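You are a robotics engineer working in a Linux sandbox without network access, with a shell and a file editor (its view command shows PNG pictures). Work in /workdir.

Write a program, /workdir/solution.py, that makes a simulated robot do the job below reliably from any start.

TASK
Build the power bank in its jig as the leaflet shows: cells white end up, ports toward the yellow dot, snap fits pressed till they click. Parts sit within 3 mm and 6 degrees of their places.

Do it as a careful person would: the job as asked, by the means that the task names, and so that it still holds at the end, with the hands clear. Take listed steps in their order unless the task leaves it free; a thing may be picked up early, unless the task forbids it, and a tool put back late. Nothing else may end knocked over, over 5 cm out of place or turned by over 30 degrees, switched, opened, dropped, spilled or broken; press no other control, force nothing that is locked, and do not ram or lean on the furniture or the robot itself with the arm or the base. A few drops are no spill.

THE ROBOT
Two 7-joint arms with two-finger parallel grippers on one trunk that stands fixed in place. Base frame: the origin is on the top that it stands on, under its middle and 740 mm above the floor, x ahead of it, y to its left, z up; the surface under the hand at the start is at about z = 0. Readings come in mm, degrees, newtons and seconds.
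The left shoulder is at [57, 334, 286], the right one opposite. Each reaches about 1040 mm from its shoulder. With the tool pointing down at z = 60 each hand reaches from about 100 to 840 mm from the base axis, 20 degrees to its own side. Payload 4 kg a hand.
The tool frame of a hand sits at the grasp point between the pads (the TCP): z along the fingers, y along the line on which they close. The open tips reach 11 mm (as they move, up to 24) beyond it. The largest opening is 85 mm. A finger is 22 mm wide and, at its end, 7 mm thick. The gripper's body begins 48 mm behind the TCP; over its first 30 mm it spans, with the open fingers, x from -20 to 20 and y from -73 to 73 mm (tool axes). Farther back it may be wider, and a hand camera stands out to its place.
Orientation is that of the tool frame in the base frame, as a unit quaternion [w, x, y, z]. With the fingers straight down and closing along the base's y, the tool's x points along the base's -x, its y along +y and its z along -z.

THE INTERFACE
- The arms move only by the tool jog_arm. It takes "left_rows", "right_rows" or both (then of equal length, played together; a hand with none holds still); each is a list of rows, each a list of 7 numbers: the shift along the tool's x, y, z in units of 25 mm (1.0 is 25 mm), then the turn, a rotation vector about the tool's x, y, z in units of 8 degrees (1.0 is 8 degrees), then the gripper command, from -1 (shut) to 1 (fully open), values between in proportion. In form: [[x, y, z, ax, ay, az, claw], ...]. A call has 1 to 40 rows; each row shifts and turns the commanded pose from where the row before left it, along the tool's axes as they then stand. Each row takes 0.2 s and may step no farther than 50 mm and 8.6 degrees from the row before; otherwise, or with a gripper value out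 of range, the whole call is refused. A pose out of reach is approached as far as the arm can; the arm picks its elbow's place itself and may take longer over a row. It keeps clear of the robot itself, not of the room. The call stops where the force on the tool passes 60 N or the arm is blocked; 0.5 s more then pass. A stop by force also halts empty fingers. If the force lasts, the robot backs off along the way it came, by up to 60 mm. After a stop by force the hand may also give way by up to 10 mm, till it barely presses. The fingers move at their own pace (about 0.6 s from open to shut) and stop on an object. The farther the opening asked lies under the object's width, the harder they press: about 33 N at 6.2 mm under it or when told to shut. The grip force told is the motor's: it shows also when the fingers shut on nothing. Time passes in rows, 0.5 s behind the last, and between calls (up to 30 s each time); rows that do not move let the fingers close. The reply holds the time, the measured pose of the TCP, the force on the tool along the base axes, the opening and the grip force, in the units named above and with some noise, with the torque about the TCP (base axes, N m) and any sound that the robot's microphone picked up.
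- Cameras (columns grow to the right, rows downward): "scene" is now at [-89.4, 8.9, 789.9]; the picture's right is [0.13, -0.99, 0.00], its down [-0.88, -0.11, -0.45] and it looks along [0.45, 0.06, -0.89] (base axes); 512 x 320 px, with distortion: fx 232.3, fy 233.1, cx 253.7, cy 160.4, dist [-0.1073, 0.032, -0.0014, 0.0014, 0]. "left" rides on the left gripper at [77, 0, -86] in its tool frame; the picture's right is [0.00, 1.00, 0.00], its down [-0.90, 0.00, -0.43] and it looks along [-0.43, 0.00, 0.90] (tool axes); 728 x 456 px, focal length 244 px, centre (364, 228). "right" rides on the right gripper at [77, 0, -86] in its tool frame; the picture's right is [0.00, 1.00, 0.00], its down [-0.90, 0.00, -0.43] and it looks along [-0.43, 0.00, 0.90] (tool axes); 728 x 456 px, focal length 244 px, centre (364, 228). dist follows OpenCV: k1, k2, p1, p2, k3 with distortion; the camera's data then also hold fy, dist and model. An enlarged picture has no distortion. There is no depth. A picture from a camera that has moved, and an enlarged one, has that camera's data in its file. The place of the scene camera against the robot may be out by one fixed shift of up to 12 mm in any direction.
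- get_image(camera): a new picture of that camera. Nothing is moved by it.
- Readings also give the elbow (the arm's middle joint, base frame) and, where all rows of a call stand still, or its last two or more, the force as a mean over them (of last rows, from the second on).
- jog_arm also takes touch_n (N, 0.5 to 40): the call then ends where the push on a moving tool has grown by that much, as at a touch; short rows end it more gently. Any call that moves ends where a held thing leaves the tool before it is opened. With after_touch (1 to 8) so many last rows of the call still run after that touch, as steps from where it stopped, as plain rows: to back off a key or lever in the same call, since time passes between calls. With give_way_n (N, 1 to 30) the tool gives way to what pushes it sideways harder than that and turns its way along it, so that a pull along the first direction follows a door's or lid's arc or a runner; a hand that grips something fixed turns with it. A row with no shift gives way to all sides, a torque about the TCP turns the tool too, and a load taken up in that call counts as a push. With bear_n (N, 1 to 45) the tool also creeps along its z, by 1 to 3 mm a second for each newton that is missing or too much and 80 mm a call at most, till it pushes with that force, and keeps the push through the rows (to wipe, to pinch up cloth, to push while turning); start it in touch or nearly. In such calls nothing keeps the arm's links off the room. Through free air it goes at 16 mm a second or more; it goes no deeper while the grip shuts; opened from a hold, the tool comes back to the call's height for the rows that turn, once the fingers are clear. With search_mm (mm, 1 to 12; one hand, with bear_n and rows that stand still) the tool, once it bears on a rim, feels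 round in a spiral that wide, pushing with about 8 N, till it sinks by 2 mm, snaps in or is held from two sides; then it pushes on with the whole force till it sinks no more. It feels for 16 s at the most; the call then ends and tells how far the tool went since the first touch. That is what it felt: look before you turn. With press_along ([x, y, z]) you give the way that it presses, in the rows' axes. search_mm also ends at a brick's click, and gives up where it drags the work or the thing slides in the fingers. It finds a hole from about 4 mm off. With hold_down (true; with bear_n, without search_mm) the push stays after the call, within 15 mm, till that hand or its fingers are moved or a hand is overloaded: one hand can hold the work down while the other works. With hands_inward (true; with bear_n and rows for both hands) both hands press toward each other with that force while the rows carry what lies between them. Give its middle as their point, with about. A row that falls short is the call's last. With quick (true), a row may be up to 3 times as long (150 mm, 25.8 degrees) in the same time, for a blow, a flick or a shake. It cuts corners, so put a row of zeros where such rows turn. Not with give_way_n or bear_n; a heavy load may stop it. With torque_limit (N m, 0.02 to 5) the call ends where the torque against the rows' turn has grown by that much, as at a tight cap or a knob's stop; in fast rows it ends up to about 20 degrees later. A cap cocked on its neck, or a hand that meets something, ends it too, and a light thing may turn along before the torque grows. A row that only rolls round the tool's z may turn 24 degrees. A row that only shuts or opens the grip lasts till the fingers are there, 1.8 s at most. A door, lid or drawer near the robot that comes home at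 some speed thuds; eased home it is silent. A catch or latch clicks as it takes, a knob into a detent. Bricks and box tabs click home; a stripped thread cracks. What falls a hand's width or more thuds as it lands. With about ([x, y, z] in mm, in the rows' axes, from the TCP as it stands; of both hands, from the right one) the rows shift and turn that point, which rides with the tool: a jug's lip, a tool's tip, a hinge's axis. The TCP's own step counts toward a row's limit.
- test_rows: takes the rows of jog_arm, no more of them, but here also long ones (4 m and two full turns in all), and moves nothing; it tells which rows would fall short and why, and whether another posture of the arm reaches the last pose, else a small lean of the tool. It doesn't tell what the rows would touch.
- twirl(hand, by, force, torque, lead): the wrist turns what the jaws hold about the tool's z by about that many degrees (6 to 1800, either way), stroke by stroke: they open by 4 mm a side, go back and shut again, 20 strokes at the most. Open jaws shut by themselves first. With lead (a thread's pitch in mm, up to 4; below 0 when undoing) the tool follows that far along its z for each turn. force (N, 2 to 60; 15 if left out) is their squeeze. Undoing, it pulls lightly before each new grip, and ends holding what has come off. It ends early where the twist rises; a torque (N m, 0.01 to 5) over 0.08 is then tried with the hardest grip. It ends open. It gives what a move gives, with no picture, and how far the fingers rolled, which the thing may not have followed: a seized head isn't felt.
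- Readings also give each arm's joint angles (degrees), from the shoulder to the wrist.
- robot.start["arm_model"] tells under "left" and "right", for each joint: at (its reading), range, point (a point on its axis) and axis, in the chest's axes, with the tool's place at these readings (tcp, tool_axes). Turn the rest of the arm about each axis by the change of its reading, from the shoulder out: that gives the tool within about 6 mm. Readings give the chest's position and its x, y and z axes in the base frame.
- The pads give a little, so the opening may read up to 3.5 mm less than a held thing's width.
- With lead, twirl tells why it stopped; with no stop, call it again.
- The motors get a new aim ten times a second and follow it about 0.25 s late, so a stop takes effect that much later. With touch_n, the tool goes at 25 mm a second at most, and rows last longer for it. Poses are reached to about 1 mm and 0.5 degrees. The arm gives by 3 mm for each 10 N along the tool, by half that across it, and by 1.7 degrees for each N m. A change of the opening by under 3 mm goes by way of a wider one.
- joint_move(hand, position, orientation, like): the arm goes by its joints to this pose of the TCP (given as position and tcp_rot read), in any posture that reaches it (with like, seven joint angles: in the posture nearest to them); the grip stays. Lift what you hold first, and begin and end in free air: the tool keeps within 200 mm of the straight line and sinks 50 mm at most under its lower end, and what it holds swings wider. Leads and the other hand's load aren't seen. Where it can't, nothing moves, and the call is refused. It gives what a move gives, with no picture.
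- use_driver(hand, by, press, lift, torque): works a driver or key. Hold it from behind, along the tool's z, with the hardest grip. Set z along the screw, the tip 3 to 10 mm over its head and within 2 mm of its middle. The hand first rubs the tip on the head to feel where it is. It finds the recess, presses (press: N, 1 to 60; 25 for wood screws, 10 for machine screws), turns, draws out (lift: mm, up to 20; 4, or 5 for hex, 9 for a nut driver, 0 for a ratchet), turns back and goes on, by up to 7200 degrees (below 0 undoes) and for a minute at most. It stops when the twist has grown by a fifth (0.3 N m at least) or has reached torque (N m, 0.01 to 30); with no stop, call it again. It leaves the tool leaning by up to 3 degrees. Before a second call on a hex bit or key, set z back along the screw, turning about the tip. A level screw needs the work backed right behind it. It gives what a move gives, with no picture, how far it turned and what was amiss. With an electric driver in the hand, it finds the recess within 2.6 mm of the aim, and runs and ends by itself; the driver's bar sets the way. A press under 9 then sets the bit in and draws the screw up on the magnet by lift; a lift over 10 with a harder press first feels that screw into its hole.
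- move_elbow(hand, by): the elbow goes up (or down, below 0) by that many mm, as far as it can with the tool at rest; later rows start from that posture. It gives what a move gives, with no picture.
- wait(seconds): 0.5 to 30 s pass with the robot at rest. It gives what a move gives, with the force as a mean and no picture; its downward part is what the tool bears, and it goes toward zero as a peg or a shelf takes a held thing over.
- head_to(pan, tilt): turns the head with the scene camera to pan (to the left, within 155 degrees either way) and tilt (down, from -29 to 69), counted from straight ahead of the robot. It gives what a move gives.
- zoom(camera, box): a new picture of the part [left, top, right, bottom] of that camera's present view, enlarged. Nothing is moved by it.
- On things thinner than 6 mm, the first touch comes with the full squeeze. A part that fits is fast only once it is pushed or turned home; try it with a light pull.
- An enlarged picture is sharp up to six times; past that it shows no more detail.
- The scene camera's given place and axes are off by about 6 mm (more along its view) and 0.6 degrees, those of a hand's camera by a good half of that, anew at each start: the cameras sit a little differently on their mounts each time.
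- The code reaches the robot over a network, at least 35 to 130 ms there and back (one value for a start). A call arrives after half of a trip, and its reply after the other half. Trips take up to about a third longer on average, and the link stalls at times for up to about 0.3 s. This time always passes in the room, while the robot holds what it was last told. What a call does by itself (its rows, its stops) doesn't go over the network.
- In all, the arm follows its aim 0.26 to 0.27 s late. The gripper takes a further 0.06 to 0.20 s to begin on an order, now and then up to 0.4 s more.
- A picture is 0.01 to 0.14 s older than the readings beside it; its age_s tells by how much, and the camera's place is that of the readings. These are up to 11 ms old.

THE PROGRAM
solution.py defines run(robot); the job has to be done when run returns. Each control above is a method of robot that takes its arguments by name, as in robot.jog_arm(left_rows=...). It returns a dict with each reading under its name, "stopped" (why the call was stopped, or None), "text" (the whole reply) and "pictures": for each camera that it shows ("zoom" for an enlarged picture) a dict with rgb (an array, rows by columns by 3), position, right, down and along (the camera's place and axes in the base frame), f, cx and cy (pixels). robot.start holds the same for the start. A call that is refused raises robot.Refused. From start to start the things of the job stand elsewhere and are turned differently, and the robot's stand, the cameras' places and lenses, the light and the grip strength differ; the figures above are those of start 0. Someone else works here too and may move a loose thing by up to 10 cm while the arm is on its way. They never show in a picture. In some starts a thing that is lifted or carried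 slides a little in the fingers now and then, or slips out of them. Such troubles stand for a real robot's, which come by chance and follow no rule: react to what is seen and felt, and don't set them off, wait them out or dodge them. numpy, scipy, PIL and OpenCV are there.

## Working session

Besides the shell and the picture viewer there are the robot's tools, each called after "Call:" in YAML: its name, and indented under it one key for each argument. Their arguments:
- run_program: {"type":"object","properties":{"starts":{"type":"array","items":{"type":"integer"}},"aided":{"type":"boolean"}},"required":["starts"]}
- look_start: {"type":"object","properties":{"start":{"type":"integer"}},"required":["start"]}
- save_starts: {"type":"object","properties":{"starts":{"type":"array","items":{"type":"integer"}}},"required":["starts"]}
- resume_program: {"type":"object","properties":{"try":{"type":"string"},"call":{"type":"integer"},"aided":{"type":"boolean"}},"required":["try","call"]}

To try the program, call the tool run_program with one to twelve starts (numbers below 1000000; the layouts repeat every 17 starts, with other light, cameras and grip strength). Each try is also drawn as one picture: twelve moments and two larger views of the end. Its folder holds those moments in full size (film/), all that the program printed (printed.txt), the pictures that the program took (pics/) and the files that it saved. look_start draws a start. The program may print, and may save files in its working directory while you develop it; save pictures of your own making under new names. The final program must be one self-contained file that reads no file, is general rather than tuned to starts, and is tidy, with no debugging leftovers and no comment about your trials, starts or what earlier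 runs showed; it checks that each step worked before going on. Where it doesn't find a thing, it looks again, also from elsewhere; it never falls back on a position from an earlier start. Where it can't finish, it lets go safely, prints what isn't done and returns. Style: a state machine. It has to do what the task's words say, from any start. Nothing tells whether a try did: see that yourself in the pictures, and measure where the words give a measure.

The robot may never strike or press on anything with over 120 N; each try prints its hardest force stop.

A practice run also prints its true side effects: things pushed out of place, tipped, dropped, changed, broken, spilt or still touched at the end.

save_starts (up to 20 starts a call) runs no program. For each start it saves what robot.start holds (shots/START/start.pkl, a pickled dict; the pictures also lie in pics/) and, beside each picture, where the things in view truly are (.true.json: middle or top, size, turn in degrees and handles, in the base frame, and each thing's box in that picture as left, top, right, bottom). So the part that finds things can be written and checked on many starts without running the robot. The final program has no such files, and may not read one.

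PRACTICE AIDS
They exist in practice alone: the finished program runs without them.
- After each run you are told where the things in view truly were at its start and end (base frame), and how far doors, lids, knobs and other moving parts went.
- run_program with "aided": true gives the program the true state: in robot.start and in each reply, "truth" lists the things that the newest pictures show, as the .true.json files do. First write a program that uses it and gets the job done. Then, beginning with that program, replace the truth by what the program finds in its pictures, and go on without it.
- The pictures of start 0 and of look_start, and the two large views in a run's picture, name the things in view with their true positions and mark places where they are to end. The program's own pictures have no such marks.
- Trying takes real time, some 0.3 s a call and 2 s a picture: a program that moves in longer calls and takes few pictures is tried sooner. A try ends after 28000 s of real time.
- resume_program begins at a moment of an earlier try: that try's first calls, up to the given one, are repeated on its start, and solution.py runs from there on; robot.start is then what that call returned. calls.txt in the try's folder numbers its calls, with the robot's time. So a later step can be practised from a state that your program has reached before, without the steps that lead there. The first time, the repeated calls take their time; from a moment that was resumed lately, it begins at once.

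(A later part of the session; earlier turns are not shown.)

```bash
cd /workdir; ls; wc -l src/*.py dev/*.py; cat src/a_head.py src/b_view.py src/c_models.py
```

```text
__pycache__
all.py
dev
pics
runs
shots
solution.py
src
start0
   101 src/a_head.py
   142 src/b_view.py
   302 src/c_models.py
   142 src/d_fit.py
   310 src/e_find.py
   200 src/f_bench.py
   213 src/g_arm.py
   273 src/h_plan.py
   494 src/i_build.py
    15 dev/a.py
    48 dev/cal1.py
    48 dev/collect.py
    20 dev/data.py
    34 dev/dims.py
    26 dev/drop.py
    19 dev/dv.py
    12 dev/e1.py
    20 dev/e2.py
    18 dev/e3.py
    22 dev/e4.py
    39 dev/e5.py
    30 dev/e6.py
    18 dev/e7.py
     3 dev/ed.py
    24 dev/exp1.py
    19 dev/fix0.py
    14 dev/h.py
    20 dev/layouts.py
    45 dev/lib0.py
    43 dev/lib1.py
    77 dev/log.py
    15 dev/m.py
   111 dev/mech.py
     8 dev/mont.py
    26 dev/p.py
     2 dev/plan.py
     4 dev/plans.py
    33 dev/px.py
    21 dev/r.py
    24 dev/t.py
     6 dev/tr.py
    10 dev/u.py
     6 dev/v.py
    16 dev/x.py
  3073 total
"""Builds the power bank in its jig, step by step as the leaflet shows.

Lengths are in mm, angles in degrees, forces in N.  A pose is a 4 x 4 matrix.
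"""
import re
from dataclasses import dataclass, replace
from enum import Enum
from functools import cached_property
from heapq import heappop, heappush
from itertools import count, islice, product
from operator import attrgetter, itemgetter

import cv2
import numpy as np
from scipy import ndimage
from scipy.optimize import least_squares
from scipy.spatial import cKDTree
from scipy.spatial.transform import Rotation


# ------------------------------------------------------------------ geometry

def pose(position=(0, 0, 0), axes=None):
    T = np.eye(4)
    T[:3, 3] = position
    if axes is not None:
        T[:3, :3] = axes
    return T


def shift(x=0.0, y=0.0, z=0.0):
    return pose((x, y, z))


def turn(axis, degrees):
    return twist([0, 0, 0, *(degrees * (axis == name) for name in "xyz")])


def twist(step):
    """The pose of a shift and a rotation vector in degrees."""
    return pose(step[:3], cv2.Rodrigues(np.radians(np.asarray(step[3:], float)))[0])


def inv(T):
    return pose(-T[:3, :3].T @ T[:3, 3], T[:3, :3].T)


def apply(T, points):
    return np.asarray(points, float) @ T[:3, :3].T + T[:3, 3]


def rotvec(T):
    return Rotation.from_matrix(T[:3, :3]).as_rotvec(degrees=True)


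def gap(A, B):
    """Distance and angle between two poses."""
    D = inv(A) @ B
    return np.linalg.norm(D[:3, 3]), np.linalg.norm(rotvec(D))


def blend(A, B, t):
    D = inv(A) @ B
    return A @ twist(t * np.r_[D[:3, 3], rotvec(D)])


def spread(T, steps, frame):
    """T moved by each of many twists, given in frame."""
    steps = np.asarray(steps, float)
    moves = np.tile(np.eye(4), (len(steps), 1, 1))
    moves[:, :3, 3] = steps[:, :3]
    moves[:, :3, :3] = Rotation.from_rotvec(steps[:, 3:], degrees=True).as_matrix()
    return frame @ moves @ (inv(frame) @ T)


def around(span, step):
    """Values from -span to span, zero first."""
    return sorted(np.arange(-span, span + step / 2, step), key=abs)


def heading(vector):
    return np.degrees(np.arctan2(vector[1], vector[0]))


def wrap(degrees):
    return (degrees + 180) % 360 - 180


def flat(x, y, z, yaw):
    return shift(x, y, z) @ turn("z", yaw)


def tool_down(x, y, z, yaw):
    """The tool pointing down, its camera looking toward the heading yaw."""
    return flat(x, y, z, yaw) @ turn("y", 180)


def tool_yaw(T):
    return heading(T[:3, 1]) - 90


# ------------------------------------------------------------------ pictures

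CAMERA_MOUNT = shift(77, 0, -86) @ turn("y", -25.5) @ turn("z", 90)
CAMERA_F, CAMERA_SIZE = 244.1, (728, 456)

# Log colours against the mat's.  Each has a range of brightness, a range of hue
# (red - green, blue - green) from pale to deep, and a spread of hue.
COLOURS = {
    "mat": ((-0.4, 0.25), (0.0, 0.0), (0.01, 0.0), 0.03),
    "shadow": ((-1.2, -0.4), (0.0, -0.01), (0.02, 0.0), 0.03),
    "white": ((0.2, 1.0), (0.10, 0.06), (0.12, 0.08), 0.035),
    "steel": ((-0.5, 0.2), (0.09, 0.04), (0.11, 0.08), 0.03),
    "black": ((-3.0, -0.55), (0.06, 0.07), (0.12, 0.13), 0.04),
    "slate": ((-0.7, -0.1), (0.02, 0.18), (0.02, 0.21), 0.03),
    "purple": ((-1.4, 0.3), (0.11, 0.27), (0.42, 0.95), 0.04),
    "red": ((-1.5, 0.1), (0.62, 0.03), (1.25, 0.05), 0.06),
    "teal": ((-2.2, 0.0), (-0.17, 0.04), (-1.50, 0.12), 0.045),
    "green": ((-1.5, -0.2), (-0.16, -0.09), (-0.90, -0.32), 0.045),
    "yellow": ((-0.7, 0.5), (0.15, -0.33), (0.21, -0.85), 0.04),
    "orange": ((-1.1, 0.1), (0.59, -0.42), (0.76, -0.95), 0.045),
    "wood": ((-2.2, 0.2), (0.27, -0.18), (0.48, -0.28), 0.05),
}


class View:
    """A picture of a hand's camera, with the pose of the tool when it was taken."""

    def __init__(self, picture, tcp, opening, mount_error, mat_hue=None):
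        axes = np.stack([picture["right"], picture["down"], picture["along"]], 1)
        self.tool = pose(tcp, Rotation.from_matrix(axes @ CAMERA_MOUNT[:3, :3].T).as_matrix())
        self.f = picture["f"]
        self.centre = np.array([picture["cx"], picture["cy"]])
        self.rgb = picture["rgb"].astype(np.float32)
        self.size = np.array(self.rgb.shape[1::-1])
        self.mat_hue = mat_hue
        self.hand = hand_prisms(opening)
        self._blurred = {}
        self.remount(mount_error)

    def remount(self, mount_error):
        self.camera = self.tool @ CAMERA_MOUNT @ twist(mount_error)
        self.eye = self.camera[:3, 3]

    def project(self, points):
        local = (points - self.eye) @ self.camera[:3, :3]
        return local[..., :2] / np.maximum(local[..., 2:], 1.0) * self.f + self.centre

    def pixel_size(self, points):
        return (points - self.eye) @ self.camera[:3, 2] / self.f

    def scale_at(self, point):
        return max(float(self.pixel_size(point)), 0.05)

    def on_level(self, pixels, z):
        """Where the rays through pixels meet the level z."""
        xy = (np.asarray(pixels, float) - self.centre) / self.f
        rays = xy @ self.camera[:3, :2].T + self.camera[:3, 2]
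        return self.eye + rays * ((z - self.eye[2]) / np.minimum(rays[..., 2:], -1e-3))

    def inside(self, pixels, margin=1):
        return np.all((pixels > margin) & (pixels < self.size - margin), -1)

    def tone(self, blur):
        """The smoothed picture on a scale that evens out bright and dark edges."""
        if blur not in self._blurred:
            self._blurred[blur] = np.sqrt(cv2.GaussianBlur(self.rgb, (0, 0), blur) + 4)
        return self._blurred[blur]

    def outlines(self, solids, T):
        """The outlines in the picture of convex solids at pose T."""
        pixels = [np.clip(self.project(apply(T, solid.corners)), -2e4, 2e4) for solid in solids]
        return [cv2.convexHull(p.astype(np.float32))[:, 0] for p in pixels]

    def covered(self, solids, T, grow=0.0):
        """The pixels that solids at pose T cover, grown by so many pixels."""
        mask = paint(np.zeros(self.size[::-1], np.uint8), self.outlines(solids, T))
        return cv2.dilate(mask, np.ones((2 * int(grow) + 1,) * 2)) > 0

    @cached_property
    def hand_mask(self):
        return self.covered(self.hand, self.tool, self.f / 50)

    @cached_property
    def labels(self):
        """For each pixel the nearest of COLOURS."""
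        log = np.log(cv2.GaussianBlur(self.rgb, (0, 0), 0.7) + 8)
        light = log.mean(2)
        hue = log[..., [0, 2]] - log[..., 1:2]
        if self.mat_hue is None:
            self.mat_hue = np.median(hue[:self.size[1] // 2].reshape(-1, 2), 0)
        centre = self.mat_hue
        for reach in (0.09, 0.06, 0.05):
            mat = (np.linalg.norm(hue - centre, axis=2) < reach) & (light > 3.8)
            if mat.mean() < 0.03:
                break
            centre = np.median(hue[mat], 0)
        self.mat_hue = centre
        level = np.median(light[mat]) if mat.any() else np.median(light)
        mat &= abs(light - level) < 0.45
        small = [cv2.GaussianBlur(cv2.resize(a.astype(np.float32), None, fx=1 / 8, fy=1 / 8,
                                             interpolation=cv2.INTER_AREA), (0, 0), 6)
                 for a in (mat * (light - level), mat)]
        local = cv2.resize(small[0] / (small[1] + 0.02), tuple(self.size))
        self.light, self.hue = light - level - local, (hue - centre).astype(np.float32)
        return np.argmin([self._misfit(*colour) for colour in COLOURS.values()], 0).astype(np.uint8)

    def ground_hue(self):
        """The mat's hue as this picture shows it."""
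        self.mask("mat")
        return self.mat_hue

    def _misfit(self, brightness, pale, deep, spread):
        a, b = self.hue[..., 0] - pale[0], self.hue[..., 1] - pale[1]
        da, db = deep[0] - pale[0], deep[1] - pale[1]
        t = np.clip((a * da + b * db) / (da * da + db * db), 0, 1)
        off_hue = ((a - t * da) ** 2 + (b - t * db) ** 2) / spread ** 2
        return off_hue + ((self.light - np.clip(self.light, *brightness)) / 0.13) ** 2

    def mask(self, *colours):
        return np.isin(list(COLOURS), colours)[self.labels]

    def shows(self, points, colours):
        """Which points are in view, and which of these have one of the colours."""
        pixels = self.project(points)
        u, v = np.moveaxis(np.clip(pixels, 0, self.size - 1).astype(int), -1, 0)
        seen = self.inside(pixels) & ~self.hand_mask[v, u]
        return seen, seen & self.mask(*colours)[v, u]


def paint(image, polygons):
    for polygon in polygons:
        cv2.fillConvexPoly(image, np.round((polygon - 0.5) * 8).astype(np.int32), 1, shift=3)
    return image


def sample(image, pixels):
    """Values of an image at an (n, m, 2) array of pixel places."""
    pixels = (pixels - 0.5).astype(np.float32)
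    return cv2.remap(image, pixels[..., 0], pixels[..., 1], cv2.INTER_LINEAR,
                     borderMode=cv2.BORDER_REPLICATE)


# ------------------------------------------------------------------ shapes

class Prism:
    """An upright prism with rounded corners; a hole is only its rims."""

    def __init__(self, length, width, z0, z1, x=0.0, y=0.0, r=0.0, hole=False, rims=(0, 1), bevel=0.0):
        self.z, self.hole, self.rims = (z0, z1), hole, rims
        self.rim_heights = (z0 + bevel, z1 - bevel)
        self.middle, self.half = np.array([x, y]), np.array([length, width]) / 2
        points, normals = [], []
        core = self.half - r
        signs = np.array([(1, 1), (-1, 1), (-1, -1), (1, -1)])
        spacing = 2.5 if length > 40 else 1.2
        for k in range(4):
            for angle in (np.arange(r * 1.3 // 1) + 0.5) / max(r * 1.3 // 1, 1) if r > 1.6 else ():
                normal = np.array([np.cos((k + angle) * np.pi / 2), np.sin((k + angle) * np.pi / 2)])
                points.append(signs[k] * core + r * normal)
                normals.append(normal)
            a, b = signs[k] * core, signs[(k + 1) % 4] * core
            normal = (signs[k] + signs[(k + 1) % 4]) / 2
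            count = int(np.linalg.norm(b - a) / spacing)
            for t in (np.arange(count) + 0.5) / max(count, 1):
                points.append(a + t * (b - a) + r * normal)
                normals.append(normal)
        self.outline = np.reshape(points, (-1, 2)) + self.middle
        self.normals = np.reshape(normals, (-1, 2))
        angles = np.arange(16) * np.pi / 8 if r > 1.6 else np.arange(4) * np.pi / 2
        sides = np.c_[np.cos(angles), np.sin(angles)]
        self.core, self.r = signs * core + self.middle, r
        self.planes = np.r_[np.c_[sides, 0 * angles], [[0, 0, 1], [0, 0, -1]]]
        self.offsets = np.r_[(sides @ self.core.T).max(1) + r, z1 - bevel, -z0 - bevel]
        ring = (self.core[:, None] + r * sides).reshape(-1, 2)
        ring = cv2.convexHull(ring.astype(np.float32))[:, 0] if r > 1.6 else signs * self.half + self.middle
        self.corners = np.array([(*p, z) for z in self.z for p in ring])

    def surface(self):
        """Points on its sides and its top, a few mm apart."""
        ring = np.r_[self.outline[::2], self.corners[:, :2]]
        heights = np.linspace(*self.z, int((self.z[1] - self.z[0]) / 12) + 2)
        across = [np.linspace(-h, h, int(h / 4) + 3)[1:-1] for h in self.half - 0.3 * self.r]
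        inner = list(product(*across)) + self.middle
        return np.array([(*p, z) for z in heights for p in ring] + [(*p, self.z[1]) for p in inner])

    def edges(self, eye):
        """Points and directions of the edges that face the eye."""
        facing = ((eye[:2] - self.outline) * self.normals).sum(1) > 0
        along = np.c_[-self.normals[:, 1], self.normals[:, 0], np.zeros(len(facing))]
        points, directions = [np.zeros((0, 3))], [np.zeros((0, 3))]
        for rim in self.rims:
            seen = (eye[2] > self.z[1] if rim else eye[2] < self.z[0]) | (facing & (not self.hole))
            points.append(np.c_[self.outline, np.full(len(seen), self.rim_heights[rim])][seen])
            directions.append(along[seen])
        heights = np.arange(self.z[0] + 1.5, self.z[1] - 1, 1.5)
        if not self.hole and len(heights):
            for corner in self._tangent_corners(eye):
                points.append(np.c_[np.tile(corner, (len(heights), 1)), heights])
                directions.append(np.tile([0.0, 0, 1], (len(heights), 1)))
        return np.concatenate(points), np.concatenate(directions)

    def _tangent_corners(self, eye):
        away = self.core - eye[:2]
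        distance = np.linalg.norm(away, axis=1)
        if np.all(abs(eye[:2] - self.middle) < self.half + 1):
            return []
        base = heading(self.middle - eye[:2])
        found = []
        for side in (1, -1):
            angles = side * wrap(heading(away.T) - base) + np.degrees(np.arcsin(np.minimum(self.r / distance, 1)))
            k = angles.argmax()
            normal = np.radians(base + side * (angles[k] + 90))
            found.append(self.core[k] + self.r * np.array([np.cos(normal), np.sin(normal)]))
        return found

    def hides(self, points, eye, margin):
        """Which points lie behind the prism, grown by margin, as seen from the eye."""
        start = points @ self.planes.T - self.offsets - margin
        slope = (eye - points) @ self.planes.T
        t = -start / np.where(abs(slope) < 1e-9, 1e-9, slope)
        enter = np.where(slope < -1e-9, t, 0).max(1)
        leave = np.where(slope < -1e-9, 1, t).min(1)
        return np.maximum(enter, 0) < leave


def disc(diameter, z0, z1, x=0.0, y=0.0, **options):
    return Prism(diameter, diameter, z0, z1, x, y, diameter / 2, **options)


class Easel:
    """A sheet that leans back from its foot at x = 0."""
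    hole, width, height, lean, depth = False, 420.0, 265.0, 0.52, 195.0

    def __init__(self):
        section = [(0, 0), (self.lean * self.height, self.height), (self.depth, self.height), (self.depth, 0)]
        self.corners = np.array([(x, y, z) for x, z in section for y in (-self.width / 2, self.width / 2)])

    def surface(self):
        heights, half = np.linspace(0, self.height, 34), self.width / 2
        return np.array([(self.lean * z, y, z) for z in heights for y in np.linspace(-half, half, 36)]
                        + [(x, y, z) for z in heights[::2] for y in (-half, half)
                           for x in np.arange(self.lean * z, self.depth, 14)])


UPRIGHT, OVERTURNED, ON_END = np.eye(4), turn("x", 180), turn("y", 90)
ON_SIDE = turn("x", 90)
ROLLED = (OVERTURNED, ON_SIDE, inv(ON_SIDE))


@dataclass(eq=False)
class Kind:
    """A kind of thing.  Its origin is the middle of its underside, x points to the ports."""
    name: str
    colours: tuple
    prisms: list
    symmetry: int = 180        # the turn after which it looks the same; 0 if it is round
    glossy: bool = False       # whether it may mirror the mat or the light
    spots: tuple = ()          # (x, y, z, colours): what tells it from a like thing
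    tumbled: tuple = ()        # the ways it can lie other than upright
    grip: tuple = ()           # x, height of the finger tips and width where it is held
    press: tuple = ()          # places along x, height and opening of the finger tips that press it, force
    snaps: bool = False
    seat: float = 0.0          # height of its underside over the jig's plate when built in
    entry: float = 0.0         # how far over its seat it first meets what it goes on
    places: tuple = (0.0,)     # where along the jig it belongs

    def __post_init__(self):
        self.solids = [p for p in self.prisms if not p.hole]
        self.corners = np.concatenate([p.corners for p in self.solids])
        self.surface = np.concatenate([p.surface() for p in self.solids])
        self.size = np.ptp(self.corners, axis=0)
        self.middle = np.array([0, 0, self.size[2] / 2])
        self.long, self.small = self.size[0] > 40, self.size.max() < 40

    def resembles(self, other):
        return bool(set(self.colours) & set(other.colours))


PITCH = 20.4
POCKETS = tuple(PITCH * (k - 2.5) for k in range(6))
PORTS, SWITCH, LAMP = (42.0, 20.0), -8.0, -40.0
PLATE_TOP = 12.0
GROUND, PALE = ("mat", "shadow"), ("white", "steel")
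DARK = ("black", "steel", "mat", "shadow", "green", "slate")

JIG = Kind("jig", ("slate", "steel", "white"), [
    Prism(182, 68, 0, PLATE_TOP, r=3),
    disc(10, PLATE_TOP, PLATE_TOP, 60, 27, hole=True),
    *[disc(6, PLATE_TOP, 12.6, x, y, hole=True) for x in (-84, 84) for y in (-26, 26)],
    *[Prism(10, 40, PLATE_TOP, 17, x, r=1) for x in (-70.5, 70.5)],
    *[Prism(20, 5.5, PLATE_TOP, 16, x, y, r=1) for x in (-55.5, 55.5) for y in (-17.2, 17.2)],
], symmetry=360, spots=((60, 27, PLATE_TOP, ("yellow",)),))

LEAFLET = Kind("leaflet", PALE, [Easel()], symmetry=360)
PILLAR = Kind("pillar of the robot", PALE, [disc(110, 0, 330)], symmetry=0)
PILLARS = ((57, 334), (57, -334), (-15, 0))
CELL_RACK = Kind("cell rack", ("wood", "orange"), [Prism(200, 36, 0, 22, r=3)])
STOPPER_STAND = Kind("stopper stand", ("wood", "orange"), [Prism(76, 28, 0, 10, r=3)])
BOARD_REST = Kind("board rest", ("slate",), [Prism(106, 28, 0, 3), *[Prism(8, 28, 3, 12, x) for x in (-49, 49)]])

BOTTOM_CAP = Kind("bottom cap", PALE, [
    Prism(130.2, 28.1, 0, 7, r=3), Prism(125.2, 22.9, 7, 10, r=1),
    *[disc(5, 10, 14, x, rims=(0,)) for x in (-41, 41)],
], spots=tuple((x, 0, 10, ("white",)) for x in (-20, -8, 8, 20)), tumbled=ROLLED,
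    grip=(0, 1.5, 28), press=((0,), 10, 0, 24), snaps=True, entry=5)

BLACK_HOLDER = Kind("black cell holder", ("black",), [
    Prism(125, 22.9, 0, 25, r=2), *[disc(19.9, 25, 25, x, hole=True, rims=(1,)) for x in POCKETS],
], tumbled=ROLLED, grip=(0, 3, 22.9), press=((0,), 25, 8, 18), snaps=True, seat=10.2, entry=4)

CELL = Kind("cell", ("purple",), [
    disc(18.3, 0, 65, bevel=1.2), disc(13.2, 65, 65, hole=True, rims=(1,)), disc(7.4, 65, 66, rims=(1,)),
], symmetry=0, spots=tuple((x, y, 65, ("white",)) for x, y in ((5.2, 0), (-5.2, 0), (0, 5.2), (0, -5.2))),
    tumbled=(OVERTURNED, ON_END), grip=(0, 30, 18.3), seat=15, entry=20, places=POCKETS)

RED_HOLDER = Kind("red cell holder", ("red",), [
    Prism(124.5, 23, 0, 14, r=1), *[disc(3.3, 14, 18.5, x, rims=(0,)) for x in (-56, 56)],
    *[disc(20, 0, 0, x, hole=True, rims=(0,)) for x in POCKETS],
], tumbled=ROLLED, grip=(0, 2, 23), press=((0,), 14, 0, 20), seat=71.1, entry=10)

BOARD = Kind("charge board", ("green", "teal"), [
    Prism(121.9, 20.9, 0, 1.6), *[Prism(14.3, 7, 1.6, 13, x) for x in PORTS],
    Prism(8, 8, 1.6, 5.6, SWITCH), Prism(8, 8, 1.6, 5.6, -21, r=1), disc(8, 1.6, 5.6, LAMP),
    *[disc(4.3, 0, 1.6, x, hole=True) for x in (-56, 56)],
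], symmetry=360, glossy=True, spots=((LAMP, 0, 5, ("yellow",)),), tumbled=(turn("x", 132), turn("x", -132)),
    grip=(31, 4, 7), press=((20,), 13, 0, 12), snaps=True, seat=85.2, entry=4.5)

REFLECTOR = Kind("torch reflector", PALE + ("black",), [
    disc(14.8, 0, 11), disc(11.5, 11, 11, hole=True, rims=(1,)), disc(8.4, 0, 0, hole=True, rims=(0,)),
], symmetry=0, glossy=True, spots=tuple((x, y, 11, PALE) for x, y in ((6, 0), (-6, 0), (0, 6), (0, -6))),
    tumbled=(OVERTURNED, ON_END),
    grip=(0, 2, 14.8), press=((0,), 11, 0, 10), snaps=True, seat=86.8, entry=4, places=(LAMP,))

SLEEVE = Kind("sleeve", ("teal",), [
    Prism(129.6, 27.7, 0, 92, r=3), Prism(126.4, 24, 0, 92, r=1, hole=True),
], tumbled=(ON_SIDE, ON_END), grip=(0, 56, 28), press=((0,), 92, 19, 20), snaps=True, seat=7.2, entry=91)

TOP_CAP = Kind("top cap", PALE, [
    Prism(129.6, 27.9, 3, 10, r=3.5), Prism(125, 23, 0, 3, r=1),
    *[Prism(12.5, 4.6, 0, 10, x, hole=True) for x in PORTS],
    disc(12.4, 10, 10, SWITCH, hole=True, rims=(1,)), disc(16.4, 10, 10, LAMP, hole=True, rims=(1,)),
], symmetry=360, spots=((20, 0, 10, DARK), (42, 0, 10, DARK), (LAMP, 0, 10, DARK),
                        (-21, 0, 10, ("white",)), (42, 6, 10, ("white",))), tumbled=ROLLED,
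    grip=(0, 4, 27.9), press=((6, -50, 50), 10, 0, 24), snaps=True, seat=96.1, entry=3)

LENS = Kind("torch lens", ("yellow",), [disc(15.9, 0, 9, bevel=0.9)], symmetry=0, tumbled=(ON_END,),
            grip=(0, 4.8, 15.9), press=((0,), 9, 0, 12), snaps=True, seat=101.9, entry=4.2, places=(LAMP,))

BUTTON = Kind("button", ("orange",), [disc(11.9, 0, 9, bevel=0.9)], symmetry=0, tumbled=(ON_END,),
              grip=(0, 4.8, 11.9), press=((0,), 9, 0, 12), snaps=True, seat=101.9, entry=4.2, places=(SWITCH,))

STOPPER = Kind("dust stopper", ("black",), [
    Prism(15.8, 9.1, 6, 14, r=1, bevel=0.9), Prism(12, 4.2, 0, 6, r=0.5),
], tumbled=(OVERTURNED, ON_SIDE, ON_END),
    grip=(0, 7, 9.1), press=((0,), 14, 0, 20), snaps=True, seat=100.1, entry=6, places=PORTS)

LEAFLET_STEPS = (BOTTOM_CAP, BLACK_HOLDER, CELL, RED_HOLDER, BOARD, REFLECTOR, SLEEVE, TOP_CAP,
                 LENS, BUTTON, STOPPER)
LATE_PARTS = LEAFLET_STEPS[3:]
POWER_BANK = Kind("power bank", (), [Prism(130, 28, 0, 106), Prism(100, 16, 106, 114)])
DULL_PARTS = (REFLECTOR, STOPPER)      # a patch of shadow may be taken for one of these
FIXTURES = (CELL_RACK, STOPPER_STAND, BOARD_REST)

# Things that may hide others come first; those that look alike go together.
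SEARCH_ORDER = ((CELL_RACK,), (CELL,), (SLEEVE,), (BOARD,), (RED_HOLDER,), (BLACK_HOLDER,), (TOP_CAP, BOTTOM_CAP),
                (STOPPER_STAND,), (BOARD_REST,), (LENS,), (BUTTON,), DULL_PARTS)


@dataclass(eq=False)
class Thing:
    kind: Kind
    pose: np.ndarray
    score: float = 1.0         # how well the pictures bear it out
    examined: bool = False     # whether its pose was measured from close by, or given to it by the hand

    @property
    def middle(self):
        return apply(self.pose, self.kind.middle)

    @property
    def corners(self):
        return apply(self.pose, self.kind.corners)

    @property
    def surface(self):
        return apply(self.pose, self.kind.surface)

    @property
    def level(self):
        return max(self.corners[:, 2].min(), 0.0)

    @property
    def top(self):
        return self.corners[:, 2].max()

    @property
    def upright(self):
        return self.pose[2, 2] > 0.9

    def distance_to(self, other):
        """The gap between two things as seen from above; a mm or two where one lies over the other."""
        return float(cKDTree(other.surface[:, :2]).query(self.surface[:, :2])[0].min())

    def hidden_share(self, eye, others):
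        """The share of it that taller things hide from an eye."""
        corners, hidden = self.corners, False
        for other in others:
            if other.kind is not LEAFLET and other.top > corners[:, 2].max() + 10:
                points, local_eye = apply(inv(other.pose), corners), apply(inv(other.pose), eye)
                hidden = hidden | other.kind.solids[0].hides(points, local_eye, 1.0)
        return float(np.mean(hidden))

    def overlaps(self, other):
        """Whether two sightings are so near that they must be of one thing."""
        reach = 12 if self.upright and other.upright else 0.4 * self.kind.size.max() + 6
        offset = apply(inv(self.pose), other.middle) - self.kind.middle
        if self.kind.long:
            return abs(offset[0]) < 0.7 * self.kind.size[0] and np.linalg.norm(offset[1:]) < 20
        return np.linalg.norm(offset[:2] if self.upright else offset) < reach


def finger_reach(opening):
    """How far the finger tips stand out past the TCP."""
    return float(np.interp(opening, [0, 9, 17, 25, 35, 42, 64, 85],
                           [23.8, 24.4, 24.4, 24.0, 23.3, 22.1, 17.9, 10.8]))


def hand_boxes(opening):
    """The hand in its tool frame, as rows of x0, x1, y0, y1, z0, z1."""
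    tip, y = finger_reach(opening), opening / 2
    finger = [(-11, 11, y, y + 7, tip - 38, tip), (-11, 11, y, y + 14, tip - 42, tip - 6.5),
              (-16, 16, y, y + 20, tip - 46, tip - 35), (-18, 18, y, y + 33, -60, tip - 40),
              (-20, 20, min(y, 12), min(y + 45, 73), -60, tip - 58)]
    body = [(-20, 20, -73, 73, -100, -48), (-40, 40, -42, 42, -220, -98), (-57, -20, -16, 16, -125, -83),
            (60, 101, -15, 15, -130, -82), (30, 82, -48, 48, -180, -134), (-52, 52, -52, 52, -360, -220)]
    return np.array(finger + [(a, b, -d, -c, e, f) for a, b, c, d, e, f in finger] + body, float)


def hand_prisms(opening):
    """What of the hand its own camera sees."""
    return [Prism(b - a, d - c, e, f, (a + b) / 2, (c + d) / 2)
            for a, b, c, d, e, f in hand_boxes(opening)[:11]]
```

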